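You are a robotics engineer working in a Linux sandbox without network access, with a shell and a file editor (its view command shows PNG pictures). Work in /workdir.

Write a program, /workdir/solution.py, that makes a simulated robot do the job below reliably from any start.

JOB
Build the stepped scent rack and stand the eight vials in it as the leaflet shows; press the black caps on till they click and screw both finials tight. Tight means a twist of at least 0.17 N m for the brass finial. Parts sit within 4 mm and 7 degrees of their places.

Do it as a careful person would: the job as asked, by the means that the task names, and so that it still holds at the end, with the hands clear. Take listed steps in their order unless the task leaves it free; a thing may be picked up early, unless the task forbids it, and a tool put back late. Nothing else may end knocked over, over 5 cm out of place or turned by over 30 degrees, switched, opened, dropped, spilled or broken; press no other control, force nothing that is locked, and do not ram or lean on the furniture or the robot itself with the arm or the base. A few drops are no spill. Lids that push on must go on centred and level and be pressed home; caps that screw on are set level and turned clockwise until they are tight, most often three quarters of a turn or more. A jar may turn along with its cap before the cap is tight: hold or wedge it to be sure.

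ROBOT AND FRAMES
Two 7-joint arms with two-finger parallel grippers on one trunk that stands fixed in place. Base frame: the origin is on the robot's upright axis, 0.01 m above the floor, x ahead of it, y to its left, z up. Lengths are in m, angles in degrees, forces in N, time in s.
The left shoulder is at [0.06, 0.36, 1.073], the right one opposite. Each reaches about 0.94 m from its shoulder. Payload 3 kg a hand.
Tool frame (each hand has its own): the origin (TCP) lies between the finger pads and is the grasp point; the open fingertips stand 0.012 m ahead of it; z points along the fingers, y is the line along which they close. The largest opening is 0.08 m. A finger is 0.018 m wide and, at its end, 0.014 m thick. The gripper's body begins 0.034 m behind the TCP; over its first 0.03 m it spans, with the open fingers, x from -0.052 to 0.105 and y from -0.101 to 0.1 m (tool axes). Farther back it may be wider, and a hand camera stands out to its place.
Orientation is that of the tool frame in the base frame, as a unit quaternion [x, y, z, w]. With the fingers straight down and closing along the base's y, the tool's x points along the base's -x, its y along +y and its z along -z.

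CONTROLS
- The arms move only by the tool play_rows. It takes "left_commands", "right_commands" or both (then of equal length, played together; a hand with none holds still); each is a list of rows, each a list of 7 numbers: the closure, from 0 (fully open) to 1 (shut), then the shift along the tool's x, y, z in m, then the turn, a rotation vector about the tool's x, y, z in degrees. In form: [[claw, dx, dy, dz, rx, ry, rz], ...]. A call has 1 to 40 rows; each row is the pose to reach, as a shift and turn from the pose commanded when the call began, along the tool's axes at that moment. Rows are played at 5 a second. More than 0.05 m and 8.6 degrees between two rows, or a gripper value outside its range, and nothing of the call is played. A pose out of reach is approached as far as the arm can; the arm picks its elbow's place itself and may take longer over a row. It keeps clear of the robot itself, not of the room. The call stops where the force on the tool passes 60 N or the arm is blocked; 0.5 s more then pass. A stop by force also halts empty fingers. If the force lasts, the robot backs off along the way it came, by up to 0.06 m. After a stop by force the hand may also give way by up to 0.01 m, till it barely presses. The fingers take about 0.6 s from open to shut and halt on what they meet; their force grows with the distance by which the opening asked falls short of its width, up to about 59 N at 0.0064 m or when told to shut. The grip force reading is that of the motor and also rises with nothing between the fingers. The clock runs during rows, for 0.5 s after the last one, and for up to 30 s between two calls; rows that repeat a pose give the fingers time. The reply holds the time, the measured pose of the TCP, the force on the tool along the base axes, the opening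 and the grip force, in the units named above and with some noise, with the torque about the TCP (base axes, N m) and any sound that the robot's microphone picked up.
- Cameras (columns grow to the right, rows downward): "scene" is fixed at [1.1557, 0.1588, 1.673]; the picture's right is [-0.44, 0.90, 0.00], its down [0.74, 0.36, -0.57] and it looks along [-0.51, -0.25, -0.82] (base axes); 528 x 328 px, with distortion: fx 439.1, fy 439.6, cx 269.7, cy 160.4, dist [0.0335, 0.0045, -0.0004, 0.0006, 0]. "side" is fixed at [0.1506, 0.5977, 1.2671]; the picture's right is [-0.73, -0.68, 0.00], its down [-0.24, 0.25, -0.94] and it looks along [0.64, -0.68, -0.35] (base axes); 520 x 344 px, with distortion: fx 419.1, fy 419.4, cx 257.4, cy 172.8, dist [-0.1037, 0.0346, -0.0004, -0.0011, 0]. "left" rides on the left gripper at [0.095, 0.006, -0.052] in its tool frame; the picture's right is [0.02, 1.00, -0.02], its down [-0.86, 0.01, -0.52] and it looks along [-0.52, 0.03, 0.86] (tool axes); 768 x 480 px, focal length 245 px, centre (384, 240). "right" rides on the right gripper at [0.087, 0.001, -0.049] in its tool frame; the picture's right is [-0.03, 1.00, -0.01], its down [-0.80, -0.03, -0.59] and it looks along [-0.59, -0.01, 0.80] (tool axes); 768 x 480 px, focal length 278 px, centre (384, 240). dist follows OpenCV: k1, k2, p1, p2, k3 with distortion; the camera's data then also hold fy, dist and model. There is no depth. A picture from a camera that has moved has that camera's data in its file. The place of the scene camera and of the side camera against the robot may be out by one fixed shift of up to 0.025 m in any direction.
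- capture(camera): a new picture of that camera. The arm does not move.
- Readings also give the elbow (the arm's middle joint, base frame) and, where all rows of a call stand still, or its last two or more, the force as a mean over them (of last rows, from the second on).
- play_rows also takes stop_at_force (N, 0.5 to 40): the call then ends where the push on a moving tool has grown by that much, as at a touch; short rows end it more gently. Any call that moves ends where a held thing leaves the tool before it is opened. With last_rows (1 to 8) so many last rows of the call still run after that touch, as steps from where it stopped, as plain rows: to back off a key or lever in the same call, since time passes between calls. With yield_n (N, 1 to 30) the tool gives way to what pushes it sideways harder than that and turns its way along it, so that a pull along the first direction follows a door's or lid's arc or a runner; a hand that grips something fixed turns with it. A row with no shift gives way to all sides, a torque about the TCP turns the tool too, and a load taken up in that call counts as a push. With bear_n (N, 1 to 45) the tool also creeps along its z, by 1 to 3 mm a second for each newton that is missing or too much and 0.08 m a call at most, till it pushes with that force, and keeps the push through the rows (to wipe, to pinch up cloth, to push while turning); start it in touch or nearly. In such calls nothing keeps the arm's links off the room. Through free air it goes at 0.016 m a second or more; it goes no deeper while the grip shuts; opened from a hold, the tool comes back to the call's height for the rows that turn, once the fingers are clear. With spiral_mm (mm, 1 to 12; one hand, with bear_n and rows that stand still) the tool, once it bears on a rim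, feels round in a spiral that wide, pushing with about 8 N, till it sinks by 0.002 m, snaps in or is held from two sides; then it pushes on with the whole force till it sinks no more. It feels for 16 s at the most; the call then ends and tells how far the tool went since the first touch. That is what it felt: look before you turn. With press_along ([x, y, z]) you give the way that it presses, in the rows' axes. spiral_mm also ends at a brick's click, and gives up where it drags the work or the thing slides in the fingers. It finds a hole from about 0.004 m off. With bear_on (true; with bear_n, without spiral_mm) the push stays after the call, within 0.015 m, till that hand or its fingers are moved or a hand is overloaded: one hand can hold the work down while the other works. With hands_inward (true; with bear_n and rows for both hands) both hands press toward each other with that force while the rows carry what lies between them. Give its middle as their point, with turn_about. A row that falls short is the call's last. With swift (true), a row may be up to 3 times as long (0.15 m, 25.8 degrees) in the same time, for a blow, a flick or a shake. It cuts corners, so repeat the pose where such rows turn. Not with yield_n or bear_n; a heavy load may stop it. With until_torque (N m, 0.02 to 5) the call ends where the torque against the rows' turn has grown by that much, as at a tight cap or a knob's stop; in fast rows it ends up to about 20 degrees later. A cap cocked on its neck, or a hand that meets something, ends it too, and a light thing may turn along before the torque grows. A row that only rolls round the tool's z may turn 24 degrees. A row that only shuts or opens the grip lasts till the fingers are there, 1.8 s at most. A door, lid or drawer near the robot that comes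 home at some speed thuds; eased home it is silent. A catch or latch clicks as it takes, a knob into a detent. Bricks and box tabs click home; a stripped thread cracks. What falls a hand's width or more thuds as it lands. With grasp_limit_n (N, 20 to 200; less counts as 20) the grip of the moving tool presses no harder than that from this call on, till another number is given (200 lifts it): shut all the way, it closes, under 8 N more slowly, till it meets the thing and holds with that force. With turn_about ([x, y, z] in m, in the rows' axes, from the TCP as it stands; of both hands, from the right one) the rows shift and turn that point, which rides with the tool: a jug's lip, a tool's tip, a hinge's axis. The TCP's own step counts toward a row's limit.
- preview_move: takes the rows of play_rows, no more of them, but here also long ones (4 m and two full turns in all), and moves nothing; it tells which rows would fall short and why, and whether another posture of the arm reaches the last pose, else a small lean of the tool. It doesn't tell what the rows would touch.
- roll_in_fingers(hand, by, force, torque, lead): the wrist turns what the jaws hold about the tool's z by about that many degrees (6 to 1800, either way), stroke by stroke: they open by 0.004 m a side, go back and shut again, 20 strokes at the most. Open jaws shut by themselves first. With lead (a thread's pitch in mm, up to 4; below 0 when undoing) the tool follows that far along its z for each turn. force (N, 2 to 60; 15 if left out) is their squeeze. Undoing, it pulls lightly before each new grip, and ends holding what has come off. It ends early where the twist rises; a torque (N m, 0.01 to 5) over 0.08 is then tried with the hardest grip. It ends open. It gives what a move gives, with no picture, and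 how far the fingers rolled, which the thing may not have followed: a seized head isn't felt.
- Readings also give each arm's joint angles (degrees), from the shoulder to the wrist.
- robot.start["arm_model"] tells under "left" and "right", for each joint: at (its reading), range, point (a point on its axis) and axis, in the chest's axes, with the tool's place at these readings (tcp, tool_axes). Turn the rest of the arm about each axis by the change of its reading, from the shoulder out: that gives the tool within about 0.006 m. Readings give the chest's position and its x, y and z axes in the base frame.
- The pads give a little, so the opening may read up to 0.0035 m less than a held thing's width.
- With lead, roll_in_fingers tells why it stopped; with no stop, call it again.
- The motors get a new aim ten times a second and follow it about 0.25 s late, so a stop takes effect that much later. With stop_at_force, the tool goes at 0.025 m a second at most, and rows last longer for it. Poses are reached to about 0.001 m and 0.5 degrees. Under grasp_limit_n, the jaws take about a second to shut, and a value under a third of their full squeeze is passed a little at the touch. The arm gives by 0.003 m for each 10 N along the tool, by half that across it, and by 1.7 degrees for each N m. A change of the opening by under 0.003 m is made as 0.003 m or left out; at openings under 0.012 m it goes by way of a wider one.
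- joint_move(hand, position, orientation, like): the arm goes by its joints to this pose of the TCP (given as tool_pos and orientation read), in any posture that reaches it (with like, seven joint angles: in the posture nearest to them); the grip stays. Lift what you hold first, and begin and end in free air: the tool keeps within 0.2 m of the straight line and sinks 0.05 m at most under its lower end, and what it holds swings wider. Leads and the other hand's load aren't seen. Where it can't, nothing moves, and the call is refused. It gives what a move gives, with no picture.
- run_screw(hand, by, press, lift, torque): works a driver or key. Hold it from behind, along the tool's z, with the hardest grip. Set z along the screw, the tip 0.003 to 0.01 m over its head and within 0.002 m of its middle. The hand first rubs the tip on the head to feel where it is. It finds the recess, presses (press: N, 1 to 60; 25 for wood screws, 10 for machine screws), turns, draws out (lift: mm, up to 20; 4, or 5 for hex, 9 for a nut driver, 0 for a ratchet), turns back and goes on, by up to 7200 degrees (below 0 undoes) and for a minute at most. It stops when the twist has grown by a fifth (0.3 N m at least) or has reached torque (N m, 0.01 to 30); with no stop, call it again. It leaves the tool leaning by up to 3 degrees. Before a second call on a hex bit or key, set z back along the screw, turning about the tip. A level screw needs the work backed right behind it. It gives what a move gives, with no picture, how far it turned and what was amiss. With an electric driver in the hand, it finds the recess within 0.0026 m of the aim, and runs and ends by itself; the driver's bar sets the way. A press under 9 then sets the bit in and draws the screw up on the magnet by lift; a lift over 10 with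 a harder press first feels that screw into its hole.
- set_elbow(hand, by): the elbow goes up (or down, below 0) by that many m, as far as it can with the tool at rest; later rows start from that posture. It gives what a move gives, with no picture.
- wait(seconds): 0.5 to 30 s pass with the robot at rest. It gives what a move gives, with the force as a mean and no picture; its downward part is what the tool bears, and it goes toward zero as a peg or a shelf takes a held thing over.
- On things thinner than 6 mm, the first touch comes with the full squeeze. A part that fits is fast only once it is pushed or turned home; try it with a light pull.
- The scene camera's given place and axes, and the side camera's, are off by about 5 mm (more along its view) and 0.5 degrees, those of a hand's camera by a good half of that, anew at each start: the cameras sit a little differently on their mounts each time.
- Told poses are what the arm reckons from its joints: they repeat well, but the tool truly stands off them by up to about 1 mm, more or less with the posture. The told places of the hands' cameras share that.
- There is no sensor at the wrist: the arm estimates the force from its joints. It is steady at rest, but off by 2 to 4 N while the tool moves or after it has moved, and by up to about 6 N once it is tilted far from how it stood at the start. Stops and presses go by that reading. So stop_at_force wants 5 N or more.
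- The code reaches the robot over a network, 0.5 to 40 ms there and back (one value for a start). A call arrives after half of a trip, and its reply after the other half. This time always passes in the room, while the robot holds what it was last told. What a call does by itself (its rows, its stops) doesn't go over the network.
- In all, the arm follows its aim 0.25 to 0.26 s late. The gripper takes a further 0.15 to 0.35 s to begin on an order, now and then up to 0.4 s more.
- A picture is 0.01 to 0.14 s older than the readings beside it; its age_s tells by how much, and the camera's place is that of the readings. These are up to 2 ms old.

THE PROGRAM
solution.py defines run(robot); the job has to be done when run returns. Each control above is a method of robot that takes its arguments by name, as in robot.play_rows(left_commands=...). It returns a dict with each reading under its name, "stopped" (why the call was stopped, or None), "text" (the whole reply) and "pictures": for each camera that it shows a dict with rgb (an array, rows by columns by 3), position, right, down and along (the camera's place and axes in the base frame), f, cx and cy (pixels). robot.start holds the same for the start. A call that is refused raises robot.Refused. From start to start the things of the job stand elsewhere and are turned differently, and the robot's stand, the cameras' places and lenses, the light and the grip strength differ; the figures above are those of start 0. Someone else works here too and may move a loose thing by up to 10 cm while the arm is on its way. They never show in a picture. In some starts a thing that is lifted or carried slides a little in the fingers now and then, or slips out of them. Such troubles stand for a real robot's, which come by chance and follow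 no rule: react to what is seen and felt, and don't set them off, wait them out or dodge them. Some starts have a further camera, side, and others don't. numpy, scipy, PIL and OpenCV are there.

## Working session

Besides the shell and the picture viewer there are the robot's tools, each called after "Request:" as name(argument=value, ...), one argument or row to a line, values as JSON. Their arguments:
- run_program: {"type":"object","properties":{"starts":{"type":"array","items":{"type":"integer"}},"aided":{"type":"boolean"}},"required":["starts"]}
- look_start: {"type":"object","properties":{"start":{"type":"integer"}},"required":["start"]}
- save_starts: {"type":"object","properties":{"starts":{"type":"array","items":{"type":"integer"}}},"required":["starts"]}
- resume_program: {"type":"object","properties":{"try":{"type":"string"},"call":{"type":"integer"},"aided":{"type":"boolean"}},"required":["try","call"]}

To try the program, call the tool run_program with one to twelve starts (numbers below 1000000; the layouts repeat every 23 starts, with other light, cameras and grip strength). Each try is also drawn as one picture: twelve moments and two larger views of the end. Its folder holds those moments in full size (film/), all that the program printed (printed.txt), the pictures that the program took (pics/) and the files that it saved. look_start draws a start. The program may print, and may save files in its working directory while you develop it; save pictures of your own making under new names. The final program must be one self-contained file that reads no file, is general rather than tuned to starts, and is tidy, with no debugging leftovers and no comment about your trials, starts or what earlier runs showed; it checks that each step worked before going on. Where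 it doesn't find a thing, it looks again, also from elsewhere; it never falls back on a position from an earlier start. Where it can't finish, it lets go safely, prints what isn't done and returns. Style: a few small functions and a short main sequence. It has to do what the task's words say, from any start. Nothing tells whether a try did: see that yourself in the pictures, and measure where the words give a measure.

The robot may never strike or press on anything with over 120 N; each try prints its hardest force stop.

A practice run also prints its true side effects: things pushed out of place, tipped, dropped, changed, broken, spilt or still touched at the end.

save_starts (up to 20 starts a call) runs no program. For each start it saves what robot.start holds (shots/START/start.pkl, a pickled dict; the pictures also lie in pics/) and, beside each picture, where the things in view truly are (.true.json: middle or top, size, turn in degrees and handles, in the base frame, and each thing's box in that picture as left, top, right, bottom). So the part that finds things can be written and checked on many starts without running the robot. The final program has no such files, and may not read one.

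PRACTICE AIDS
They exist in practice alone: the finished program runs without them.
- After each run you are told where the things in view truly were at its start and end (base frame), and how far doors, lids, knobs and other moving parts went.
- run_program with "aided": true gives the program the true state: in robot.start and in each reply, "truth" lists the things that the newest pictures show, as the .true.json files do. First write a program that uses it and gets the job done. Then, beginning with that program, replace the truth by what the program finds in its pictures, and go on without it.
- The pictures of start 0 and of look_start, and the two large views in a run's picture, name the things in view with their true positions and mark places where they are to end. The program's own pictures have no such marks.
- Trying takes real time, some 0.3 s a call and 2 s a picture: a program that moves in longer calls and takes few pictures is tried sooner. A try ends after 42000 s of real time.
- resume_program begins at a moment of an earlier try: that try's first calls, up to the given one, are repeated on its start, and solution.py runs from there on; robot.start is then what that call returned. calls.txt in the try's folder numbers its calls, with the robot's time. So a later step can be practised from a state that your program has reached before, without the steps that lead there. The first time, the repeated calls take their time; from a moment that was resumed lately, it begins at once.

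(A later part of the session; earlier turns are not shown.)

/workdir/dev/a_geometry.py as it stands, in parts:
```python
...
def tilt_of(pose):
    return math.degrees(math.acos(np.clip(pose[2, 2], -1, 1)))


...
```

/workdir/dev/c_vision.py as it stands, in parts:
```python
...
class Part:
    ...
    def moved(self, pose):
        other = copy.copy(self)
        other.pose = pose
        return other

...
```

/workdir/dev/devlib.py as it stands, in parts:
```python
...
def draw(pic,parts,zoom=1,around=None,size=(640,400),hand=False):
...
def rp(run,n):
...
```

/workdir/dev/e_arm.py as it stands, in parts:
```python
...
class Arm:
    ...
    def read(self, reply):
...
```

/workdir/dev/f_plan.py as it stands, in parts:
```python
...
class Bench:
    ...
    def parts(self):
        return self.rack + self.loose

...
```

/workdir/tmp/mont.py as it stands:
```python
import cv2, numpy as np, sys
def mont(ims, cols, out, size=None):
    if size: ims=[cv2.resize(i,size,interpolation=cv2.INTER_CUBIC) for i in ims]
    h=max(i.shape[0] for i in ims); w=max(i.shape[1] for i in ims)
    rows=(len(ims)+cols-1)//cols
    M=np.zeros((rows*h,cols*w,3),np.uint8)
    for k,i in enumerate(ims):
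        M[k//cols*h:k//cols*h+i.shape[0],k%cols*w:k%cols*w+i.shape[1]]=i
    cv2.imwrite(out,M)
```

```bash
cd /workdir && cat dev/d_search.py dev/devlib.py; grep -n "finial" dev/b_shapes.py
```

```text
# ---------------------------------------------------------------- finding things

VIAL_TINTS = {"red": (-0.48, 1.24, 0.08), "orange": (-0.16, 0.7, 0.83), "yellow": (0.17, 0.14, 1.36),
              "green": (-0.37, -0.7, 0.85), "teal": (-0.23, -0.96, 0.1), "blue": (-0.45, -0.24, -0.83),
              "purple": (-0.43, 0.62, -0.75), "pink": (0.29, 0.46, -0.15)}
TINTS = {**VIAL_TINTS, "walnut": (-0.2, 0.39, 0.32), "oak": (-0.17, 0.29, 0.53), "maple": (0.5, 0.08, 0.41),
         "black": (-0.8, 0.03, 0.09), "brass": (-0.05, 0.28, 1.0), "grey": (0, 0, 0), "table": (0.43, 0.22, 0.35)}
ROUND = ("cap", "finial", "vial")
SURE = 0.62  # share of an outline that lies on edges when a part is well seen


def resemblance(tints, colour):
    wanted = np.array(TINTS[colour])
    spread = np.r_[0.2 + 0.25 * abs(wanted[0]), 0.04, 0.07] + 0.15 * length(wanted[1:])
    return (1 + (tints - wanted) ** 2 @ (2 * spread) ** -2) ** -3


def likeness(pictures, points, colour):
    """How much a grid of points looks like this colour and no other, from all sides (0 to 1)."""
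    seen, tints = (np.array([ask(picture, points) for picture in pictures]) for ask in (Picture.frames, Picture.tint))
    like, tints = np.zeros(seen.shape), tints[seen]
    like[seen] = resemblance(tints, colour) / (0.1 + sum(resemblance(tints, each) for each in TINTS))
    return like.sum(0) / (seen.sum(0) + 0.5)


def edge_votes(pictures, shape, poses):
    """For many poses at once, a rough measure of how well the pictures' edges run along the shape's."""
    points, tangents = shape.outline(inverse(poses[0])[:3, 2] * 0.3)
    few = slice(None, None, 1 + len(points) // 50)
    points, tangents = (each[few] @ poses[:, :3, :3].transpose(0, 2, 1) for each in (points, tangents))
    points, votes, count = points + poses[:, None, :3, 3], 0, 1
    for picture in pictures:
        pixels, seen = picture.project(points), picture.frames(points)
        u, v = unit(picture.project(points + 1e-4 * tangents) - pixels).transpose(2, 0, 1)
        flow = picture.sample(pixels, picture.flow)
        votes, count = votes + (seen * (flow[..., 0] * (v * v - u * u) - flow[..., 1] * 2 * u * v)).mean(1), count + seen.mean(1)
    return votes / count


def rest_poses(part):
    """For each face that the part may rest on, its poses at all headings."""
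    faces = {"cap": [(0, 0), (90, 0), (180, 0)], "finial": [(0, 0), (90, 0), (128, 0)], "vial": [(0, 0), (90, 0)],
             "side": [(0, 0), (0, 90), (0, -90)]}
    for pitch, roll in faces.get(part.kind, [(0, 0)]):
        resting = pose_at(pitch=pitch, roll=roll) @ pose_at(-part.shape.bounds.mean(0))
        resting = shifted(resting, -Z * apply(resting, np.r_[part.shape.skin, [0 * Z]])[:, 2].min())
        if part.kind in ROUND:
            yield [pose_at(yaw=yaw) @ resting for yaw in range(0, 360, 20 if pitch % 180 else 360)]
        else:
            yield [pose_at(yaw=yaw) @ resting for yaw in range(-90, 270 if part.kind == "side" else 90, 6)]


def candidates(part, pictures, ground, others):
    """Poses on a grid of ground points at which the part's colour fills its shape and edges bound it."""
    cell, size = length(ground[1, 0, :2] - ground[0, 0, :2]), length(np.ptp(part.shape.bounds, axis=0))
    across = np.arange(-round(size / 2 / cell) - 3, round(size / 2 / cell) + 4) * cell
    layer, section = ground + 8.5 * MM * Z, grid(across, across, [8.5 * MM])[:, :, 0]
    like = likeness(pictures, layer, part.colour)
    for other in others:
        like[other.gaps(layer) < cell] = 0
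    for poses in rest_poses(part):
        zones = [(gap < 0, abs(gap / cell - 2) < 1) for gap in (part.moved(pose).gaps(section) for pose in poses)]
        scores = np.array([cv2.filter2D(like, -1, inside / inside.sum() - 0.9 * rim / rim.sum()) for inside, rim in zones])
        k, i, j = np.unravel_index(np.argsort(-scores, None)[:400 + scores.size // 300], scores.shape)
        poses, places = np.array(poses)[k], ground[i, j]
        poses[:, :3, 3] += places
        merits = np.sqrt(np.maximum(scores[k, i, j], 0) * np.maximum(edge_votes(pictures, part.shape, poses), 0))
        for _ in range(6):
            best = merits.argmax()
            yield merits[best], poses[best]
            merits[(length(places - places[best]) < 3.5 * cell) & (poses[:, :3, 1] @ poses[best, :3, 1] > 0.5)] = 0


def settle(part, pictures, others):
    """Fits a loose part, which is free to turn only in the ways that its resting face allows."""
    turn = {"base": (0, 0, 3), "side": (1.5, 1, 3)}.get(part.kind, (2, 10, 3))
    turn = 12 if part.kind in ROUND or tilt_of(part.pose) > 45 else turn
    for _ in range(2):
        support = fit([part], pictures, play_of(4.0, turn, 0.03 * (part.kind == "base")), others)
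    if part.kind in ROUND and tilt_of(part.pose) < 20:
        upright = part.moved(pose_at(part.middle - part.shape.bounds.mean(0), yaw_of(part.pose)))
        if fit([upright], pictures, play_of(1.0), [other for other in others if other is not part]) > support - 0.04:
            part.pose = upright.pose
    return support


def confirm(part, pictures, others):
    """Fits a part where it is thought to be; returns how well its outline and colour are seen there (0 to 1)."""
    support = settle(part, pictures, others)
    return support * (likeness(pictures, apply(part.pose, part.shape.skin)[None], part.colour).mean() > 0.07)


def search(part, pictures, grounds, others=()):
    """Moves the part to where the pictures show it best; returns how well they do (0 to 1)."""
    others = [other for other in others if other is not part]
    found = sorted((each for ground in grounds for each in candidates(part, pictures, ground, others)), key=first_of)
    trials = [(merit, part.moved(pose)) for merit, pose in found[-10:] if merit >= 0.6 * found[-1][0]]
    fits = [(confirm(trial, pictures, others) * (merit > 0.1), merit, trial) for merit, trial in trials]
    note("fits", fits[::-1])
    support, _, best = max(fits, key=lambda each: each[0] + each[1])
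    if 0 < support < SURE and part.kind != "base":  # it may lean on something
        for step in np.random.default_rng(0).normal(size=(50, 7)) * play_of(4.0, 30 if part.kind in ROUND else 10):
            trial = best.moved(pose_at(best.middle) @ twist(step) @ shifted(best.pose, -best.middle))
            support, best = max((support, best), (confirm(trial, pictures, others), trial), key=first_of)
    part.pose, part.shape = best.pose, best.shape
    return support


def name_colours(tints, names):
    """Shares out colour names among as many tints; returns them in the tints' order, and the worst misfit."""
    seen, known = (each - each.mean(0) for each in (np.array(tints), np.array([TINTS[name] for name in names])))
    misfit = length((seen[:, None] * known.std() / seen.std() - known) * (0.8, 1, 1))
    order = linear_sum_assignment(misfit ** 2)
    return [names[index] for index in order[1]], misfit[order].max()


def sort_colours(vials, pictures, parts):
    """Names the vials by how they compare with each other."""
    tints = []
    for vial in vials:
        body, others = np.array([vial.at(z=z)[:3, 3] for z in range(6, 28, 3)]), [part for part in parts if part is not vial]
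        seen = np.concatenate([picture.tint(body[None])[0, picture.shows(body, others)] for picture in pictures])
        tints.append(np.median(seen, 0) if len(seen) else TINTS[vial.colour])
    colours, misfit = name_colours(tints, [vial.colour for vial in vials])
    if misfit > 0.5 or colours != [vial.colour for vial in vials]: note("COLOURS", misfit, colours)
    for vial, colour in zip(vials, colours):
        vial.colour = colour


def read_leaflet(leaflet, picture):
    """The colour of the vial in each well, front row first and from right to left."""
    if fit([leaflet], [picture], play_of(4.0, 1.0)) < 0.45:
        raise Trouble("the leaflet's view from above is not seen")
    circle = Shape(1 / MM).ring((0, 0, 0), 9.0).creases[:, 0]
    rings = np.array([circle + (x, y, 0) for (x, _), kind in zip(STEPS, RAILS) for y in WELLS[kind]])
    printed = np.median(picture.tint(apply(leaflet.pose, rings * leaflet.shape.size)), 1)
    colours, misfit = name_colours(printed, list(VIAL_TINTS))
    note("leaflet", round(misfit, 2))
    if misfit > 1.0:
        raise Trouble("the leaflet's colours are not clear")
    return colours


import glob,pickle,sys,json,os,time
sys.path.insert(0,'/workdir/tmp')
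from mont import mont
for f in sorted(glob.glob('/workdir/dev/[a-z]_*.py')): exec(compile(open(f).read(),f,'exec'))
np.set_printoptions(precision=4,suppress=True,linewidth=170)
STARTS=[1,3,4,5,7,8,9,11,14,16,19,21]
def eye_for(s,h):
    st=pickle.load(open(f'/workdir/shots/{s}/start.pkl','rb'))
    T=rigid(Rotation.from_quat(st[h+'_orientation']).as_matrix(),st[h+'_tool_pos'])
    return Eye(inverse(T)@told_pose(st['pictures'][h]))
def pics(d,names,eye):
    out=[]
    for n in names:
        p=pickle.load(open(f'/workdir/runs/{d}/{n}.pkl','rb')); out.append(Picture(p,eye,p['open']))
    return out
def survey_set(s,redo=False):
    R=pics(f'006_start{s}','o0 o1 o2 s0 s1 s2 s3 s4'.split(),eye_for(s,'right')); L=pics(f'006_start{s}','s5 s6 s7'.split(),eye_for(s,'left'))
    f=f'/workdir/tmp/err{s}.pkl'
    if redo or not os.path.exists(f):
        calibrate(R[0].eye,R); calibrate(L[0].eye,L); pickle.dump((R[0].eye.error,L[0].eye.error),open(f,'wb'))
    R[0].eye.error,L[0].eye.error=pickle.load(open(f,'rb'))
    return R,L,pickle.load(open(f'/workdir/runs/006_start{s}/truth.pkl','rb'))
def draw(pic,parts,zoom=1,around=None,size=(640,400),hand=False):
    c=pic.centre if around is None else pic.project(np.array(around))
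    A=np.array([[-zoom,0,size[0]/2+zoom*c[0]],[0,-zoom,size[1]/2+zoom*c[1]]],float)
    im=cv2.warpAffine(pic.rgb[...,::-1].copy(),A,size,flags=cv2.INTER_CUBIC)
    P=[apply(pic.tool,pic.hand.creases[:,0])] if hand else []
    for part in parts:
        p=apply(part.pose,part.shape.outline(apply(inverse(part.pose),pic.pose[:3,3]))[0]); P.append(p[pic.shows(p,[o for o in parts if o is not part])])
    for p in P:
        for u in pic.project(p)@A[:,:2].T+A[:,2]:
            if abs(u).max()<5000: cv2.circle(im,tuple(int(round(k*8)) for k in u),6 if zoom>1.5 else 3,(0,255,0),-1,cv2.LINE_AA,3)
    return im
def white(P):
    P[0].eye.grey=np.log(np.percentile([p.rgb[::8,::8] for p in P[:3]],97,axis=(0,1,2))+12)-(0.78,0.83,0.84)
def truth_parts(T,sc):
    out=[]
    for k in T:
        n=k['name']; kind='side' if 'side' in n else 'vial' if 'vial' in n else 'cap' if 'cap' in n else n
        col={'side':'oak','cap':'black','vial':n.split()[0]}.get(kind,'maple')
        p=Part(kind,col,pose_at(yaw=k['yaw']+90),sc); p.pose=shifted(p.pose,k['centre']-p.middle); p.tilt=k['tilt']; out.append(p)
    return out
def load_parts(s): return [Part(*a) for a in pickle.load(open(f'/workdir/tmp/parts{s}.pkl','rb'))]
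def setup(s):
    R,L,T=survey_set(s); P=R[3:]+L
    base=Part('base','walnut',*pickle.load(open(f'/workdir/tmp/base{s}.pkl','rb'))); sc=base.shape.scale
    pts=apply(base.pose,grid(np.linspace(-140,-80,8),np.linspace(-170,340,40),[0])[:,:,0]*sc*MM)
    for Q in (R,L):
        Q[0].eye.grey=np.log(12+np.median(np.concatenate([p.sample(p.project(pts))[p.frames(pts)] for p in Q]),0))
    mat=Part('mat','grey',base.at(-38.5),sc)
    g=apply(mat.pose,grid(np.arange(-.19,.17,.003),np.arange(-.44,.44,.003),[0])[:,:,0])
    g[...,2]-=0.008*(mat.gaps(g)>0.007)
    return R,L,T,P,base,sc,mat,g
def rp(run,n):
    d=pickle.load(open(glob.glob(f'/workdir/runs/{run}*/p{n:03d}.pkl')[0] if '_' not in str(run) else f'/workdir/runs/{run}/p{n:03d}.pkl','rb'))
    e=Eye(d['eye'][0]); e.error,e.grey=d['eye'][1:]; T=d['told']
    p=Picture(dict(rgb=cv2.imdecode(d['png'],1),f=d['f'],cx=d['centre'][0]+.5,cy=d['centre'][1]+.5,right=T[:3,0],down=T[:3,1],along=T[:3,2],position=T[:3,3]),e,round(d['open'],4))
    p.d=d
    if 'parts' in d:
        p.parts=[Part(*a) for a in d['parts']]; p.rack=p.parts[:d['rack']]
        for q,h in zip(p.parts,d['held']): q.held=h
    return p
def held_cases(run,kind=None):
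    "pairs of in-hand pictures with the part (nominal held pose)"
    out=[]
    for l in open(f'/workdir/runs/{run}/printed.txt'):
        w=l.split()
        if len(w)>2 and w[1]=='held' and w[2]!='again' and (kind is None or kind in l):
            n=int(w[0].split('/')[1]); P=[rp(run,n-1),rp(run,n)]
            q=[q for q in P[0].parts[P[0].d['rack']:] if q.held is not None][0]
            for v in P: v.told,v.tool=v.eye.mount,np.eye(4)
            out.append((P,q.moved(q.held)))
    return out
def look_cases(run,kind):
    out=[]; L=[l.split() for l in open(f'/workdir/runs/{run}/printed.txt')]
    for i,w in enumerate(L):
        if len(w)>2 and w[1]=='settled' and kind in w:
            n=int(w[0].split('/')[1]); P=[rp(run,n-1),rp(run,n)]
            try: after=rp(run,n+1)
            except Exception: continue
            q=[q for q,o in zip(after.parts,P[1].parts) if abs(q.pose-o.pose).max()>0][0]
            out.append((P,q,[o for o in after.parts if o is not q]))
    return out
NOTES={}
def note(tag,*a): NOTES[tag]=a
175:    if kind == "finial":
```

```bash
cd /workdir && awk '$1 ~ /^(3[0-2][0-9])\//' runs/026_start59/printed.txt | cut -c1-170; echo; awk '$1 ~ /^(4[5-9][0-9]|50[0-9])\//' runs/026_start59/printed.txt | cut -c1-150 | head -30
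```

```text
300/58 rack walnut base 0.76 [ 743.  -303.8  831. ] yaw -6.0 tilt 0
300/58 mouth oak side 0.00 d[0. 0. 0.] r[0. 0. 0.]
300/58 placed brass finial 0.75 d[-0.2 -0.6 -0.1] r[0. 0. 0.]
300/58 == brass finial
300/58 plan right RELAY 36[w23/32 -20/20>-6/20]
304/60 settled brass finial 0.74 d[ 0.7 -0.8  0.6] r[-2.   0.7  0. ]
306/60 lower 0 [-0.5 -0.   0.5] 
307/60 grip 21.4 23.0
310/61 held brass finial 0.74 d[-0.  -0.   0.2] r[-0.  -0.1  0. ]
312/61 lower 0 [ 0.1 -0.   4.8] touch
314/61 plan right RELAY 26[w23/29 -6/44>-6/48]
318/63 settled brass finial 0.74 d[ 2.  -0.3  1.4] r[ 0.6 -0.5 -0. ]
320/63 lower 0 [-0.4 -0.4  1.3] touch
321/63 grip 0.0 23.0
321/63 TROUBLE brass finial: the fingers do not hold it
323/63 PARKED right [-64. -36.  39. 134.  22.  76. -37.]

451/103 calibrated 0.75 0.75 0.75
451/103 rack walnut base 0.61 [ 743.8 -303.2  830.4] yaw -6.0 tilt 0
451/103 found brass finial 0.51 [ 647.2 -572.4  832.8] yaw -166.0 tilt 88
451/103 plan right RELAY 34[w23/32 10/2>-6/0]
458/105 settled brass finial 0.71 d[0.6 0.1 0.5] r[ 1.8  0.4 -0. ]
460/105 lower 0 [0.2 0.3 0.1] 
461/105 grip 21.4 23.0
464/106 held brass finial 0.70 d[-0.2 -0.  -0.2] r[ 0.1 -0.2  0. ]
466/106 lower 0 [0.8 0.4 5.2] touch
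468/106 plan right RELAY 34[w23/32 -6/0>-6/0]
472/108 settled brass finial 0.68 d[ 0.9  0.1 -0.4] r[-0.4  0.5 -0. ]
474/108 lower 0 [ 0.2 -0.4  0. ] 
475/108 grip 21.4 23.0
478/109 held brass finial 0.78 d[-0.1 -0.1 -0.1] r[0.1 0.  0. ]
480/109 lower 0 [ 0.1 -0.   4.7] touch
482/109 plan right RELAY 34[w23/32 -6/0>-6/0]
486/111 settled brass finial 0.70 d[0.5 0.4 0.3] r[0.9 0.6 0. ]
488/111 lower 0 [-0.2 -0.1 -0.7] 
489/111 grip 21.4 23.0
492/112 held brass finial 0.82 d[-0.  -0.   0.4] r[ 0.  -0.1  0. ]
494/112 lower 0 [ 0.5 -0.3  4.5] touch
496/112 plan right RELAY 34[w23/32 -5/0>-6/0]
500/114 settled brass finial 0.70 d[-0.1  0.5  0.3] r[-0.8  0.8 -0. ]
502/114 lower 0 [ 0.6 -0.1 -0.1] 
503/114 grip 21.4 23.0
506/115 held brass finial 0.77 d[-0.1 -0.   0.2] r[ 0.1 -0.   0. ]
508/115 lower 0 [ 0.2 -0.4  4.6] touch
```

```bash
cd /workdir && sed -n 150,198p dev/b_shapes.py; cat tmp/mont.py; cat > tmp/v1.py <<'E'
exec(open('/workdir/dev/devlib.py').read())
ims=[]
for n in (59,61,62,63,107,108):
    p=rp('026_start59',n); nx=rp('026_start59',n+1 if n in(63,108,60) else n+2 if n in (59,62,107) else n)
    f=[q for q in nx.parts[nx.d['rack']:] if q.kind=='finial'][0]
    if n==61: f=f.moved(p.tool@f.held)
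    ims.append(draw(p,[],4,f.middle,(420,330)))
    print(n,tilt_of(f.pose),f.middle)
cv2.imwrite('/workdir/tmp/v1.png',np.vstack([np.hstack(ims[:3]),np.hstack(ims[3:])]))
E
python tmp/v1.py
```

```text
def mat_shape(scale):
    """The table and the mat with its battens, from where the base lies at first."""
    shape = Shape(scale).solid((-200, -900, -40), (600, 900, -8.4)).solid((-155, -369.5, -40), (78.5, 369.5, 0))
    shape.frame(116.75, 369.5, (-38.25, 0, 0))
    for y in (-316, -186):
        shape.solid((-142, y - 4.5, -9), (67, y + 4.5, 7))
    for y in (151.5, 168.5, 203.5, 220.5):
        shape.solid((-42, y - 2.5, -9), (42, y + 2.5, 12))
    return shape.solid((90, -900, -9), (600, -260, 85)).solid((160, 160, -9), (600, 900, 90))  # room for other things


def leaflet_shape(scale):
    """The leaflet, from the middle of its drawing of the rack from above."""
    shape = Shape(scale).solid((-110, -220, -200), (620, 710, 0)).frame(71.7, 109.8, (0, 0, 0))
    for (x, _), kind in zip(STEPS, RAILS):
        for y in WELLS[kind]:
            shape.ring((x, y, 0), 12.6)
    return shape


def shape_of(kind, scale):
    if kind in WELLS:
        return rail_shape(scale, WELLS[kind])
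    if kind == "cap":
        return Shape(scale).turned([(7.9, 0), (7.9, 12), (5, 14.4), (2, 15)], (0, 1))
    if kind == "finial":
        profile = [(7, 0), (7, 3.2), (12.5, 3.2), (12.5, 13.2), (6.7, 13.2), (7.3, 17), (6.1, 20), (1, 26.4)]
        return Shape(scale).turned(profile, (0, 2, 3)).ring((0, 0, 0), 2.9, (0, -1), (0, -1))
    if kind == "vial":
        return Shape(scale).turned([(11.9, 1.3), (11.9, 33), (10.3, 36), (8.2, 39), (6, 39.6), (6, 51.8)], (0, 5))
    return {"base": base_shape, "side": side_shape, "mat": mat_shape, "leaflet": leaflet_shape}[kind](scale)


@functools.lru_cache(None)
def hand_shape(opening):
    """The gripper in its tool frame; its edges are those of the fingers that its camera sees."""
    shape, gap = Shape(spacing=1.0), opening / MM / 2
    for s in (-1, 1):
        for x, inner, outer, near, far in ((9, 0, 14, -6, 12), (10.5, 4, 19, -12, -6),
                                           (10.5, 4, 23, -18, -12), (10.5, 0, 26.5, -34, -18)):
            shape.solid((-x, s * (gap + inner), near), (x, s * (gap + outer), far))
        for (y0, z0), (y1, z1) in (((8.8, -5), (8.8, 8)), ((8, 9), (0, 9)), ((14, -5), (14, 8)),
                                   ((16, -7), (25.4, -21))):
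            shape.line((9, s * (gap + y0), z0), (9, s * (gap + y1), z1), X, X)
    shape.solid((-22, -102, -60), (22, 102, -34)).solid((-32, -104, -126), (32, 104, -60))
    shape.solid((-53, -20, -100), (-30, 20, -54)).solid((-48, -48, -250), (48, 48, -100), True)
    return shape.solid((72, -22, -90), (116, 22, -46)).solid((30, -12, -105), (72, 12, -68))


import cv2, numpy as np, sys
def mont(ims, cols, out, size=None):
    if size: ims=[cv2.resize(i,size,interpolation=cv2.INTER_CUBIC) for i in ims]
    h=max(i.shape[0] for i in ims); w=max(i.shape[1] for i in ims)
    rows=(len(ims)+cols-1)//cols
    M=np.zeros((rows*h,cols*w,3),np.uint8)
    for k,i in enumerate(ims):
        M[k//cols*h:k//cols*h+i.shape[0],k%cols*w:k%cols*w+i.shape[1]]=i
    cv2.imwrite(out,M)
59 128.77893998216425 [ 0.5429 -0.4149  0.8232]
61 89.90070542315974 [ 0.6073 -0.5071  0.8537]
62 90.49660344243411 [ 0.6093 -0.5076  0.8344]
63 90.49660344243411 [ 0.6093 -0.5076  0.8344]
107 89.54458853127841 [ 0.6089 -0.5067  0.833 ]
108 89.54458853127841 [ 0.6089 -0.5067  0.833 ]
```

View /workdir/tmp/v1.png

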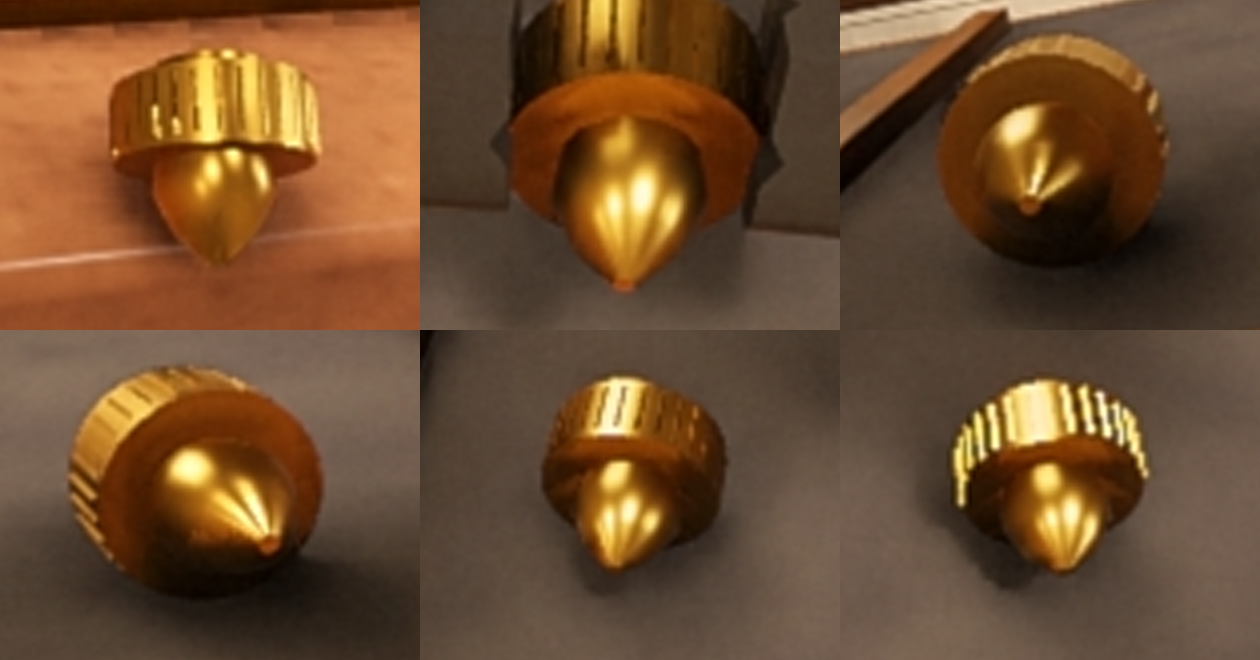

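```bash
cd /workdir && grep -E "oak side|lower|grip|plan|OFF|calib" runs/026_start53/printed.txt | head -40 | cut -c1-150; cat > tmp/v1.py <<'E'
exec(open('/workdir/dev/devlib.py').read())
ims=[]
for n in (15,16,23,27,28,32):
    p=rp('026_start53',n); nx=rp('026_start53',{15:17,16:17,23:27,27:29,28:29,32:32}[n])
    f=[q for q in nx.parts if q.kind=='side']
    ims.append(draw(p,f,1.3,np.array([.755,.07,.87]),(420,330)))
cv2.imwrite('/workdir/tmp/v1.png',np.vstack([np.hstack(ims[:3]),np.hstack(ims[3:])]))
E
python tmp/v1.py
```

```text
20/8 calibrated 0.66 0.66 0.66
33/13 calibrated 0.67 0.67 0.67
33/13 found oak side 0.78 [753.5  43.7 875. ] yaw -179.4 tilt 0
33/13 found oak side 0.81 [755.4  95.  874.9] yaw -176.1 tilt 0
39/14 == oak side
39/14 plan right 2[w10/19 -179/0>2/0]
44/16 settled oak side 0.82 d[-0.2  0.4 -0.4] r[-0.   0.4 -0.1]
46/16 lower 0 [ 0.4  0.2 16.8] touch
48/16 lower 1 [ 1.8  0.5 16.7] touch
50/16 lower 2 [-0.6 -0.3 17. ] touch
52/16 lower 3 [ 0.5  1.6 16.9] touch
54/16 lower 4 [ 0.  -0.6 16.8] touch
54/16 TROUBLE oak side: the fingers do not get round it
68/21 calibrated 0.63 0.63 0.63
81/26 calibrated 0.66 0.66 0.66
81/26 found oak side 0.34 [ 638.6 -363.6  865.7] yaw 92.7 tilt 9
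81/26 plan right 4[w10/19 2/4>-178/0]
85/26 OFF [-2.7 -1.6 -1. ] [-0.   0.   0.2] 
88/28 settled oak side 0.78 d[ 1.2  0.5 -0.6] r[-0.1  0.   0.1]
90/28 lower 0 [ 1.   0.1 11.5] touch
92/28 lower 1 [ 1.6 -0.9 10. ] touch
94/28 lower 2 [-0.1 -0.2 10.8] touch
96/28 lower 3 [-0.1  0.7  0.1] 
97/28 grip 8.8 9.6
101/29 held oak side 0.60 d[-0.  -0.2  0.1] r[ 0.2  0.5 -0.5]
101/29 slid oak side 0.85 d[ 4.2 -0.2 -0.8] r[ 0.2  0.2 -0.1]
103/29 lower 0 [0.8 0.3 4.4] touch
109/31 placed oak side 0.82 d[0.  0.1 0.2] r[-0.   0.2  0.4]
109/31 == oak side
109/31 plan right 2[w10/19 93/15>2/6]
113/33 settled oak side 0.21 d[11.1  4.7 -1. ] r[-2.7 -0.  -2.2]
113/33 sought oak side 0.84 d[145.3 162.6 -37.1] r[ 63.1  -4.1 -80. ]
113/33 TROUBLE oak side: no hand can get at it
126/38 calibrated 0.63 0.63 0.63
139/43 calibrated 0.66 0.66 0.66
139/43 found oak side 0.32 [ 629.8 -335.   872.9] yaw -87.5 tilt 3
139/43 plan right 6[w10/19 -88/14>2/12]
146/45 settled oak side 0.22 d[ 3.1 -5.3 -5. ] r[-1.   0.3 -0.1]
146/45 sought oak side 0.60 d[ 338.1 -193.7  -60.1] r[ -77.9   98.4 -101.7]
146/45 TROUBLE oak side: no hand can get at it
```

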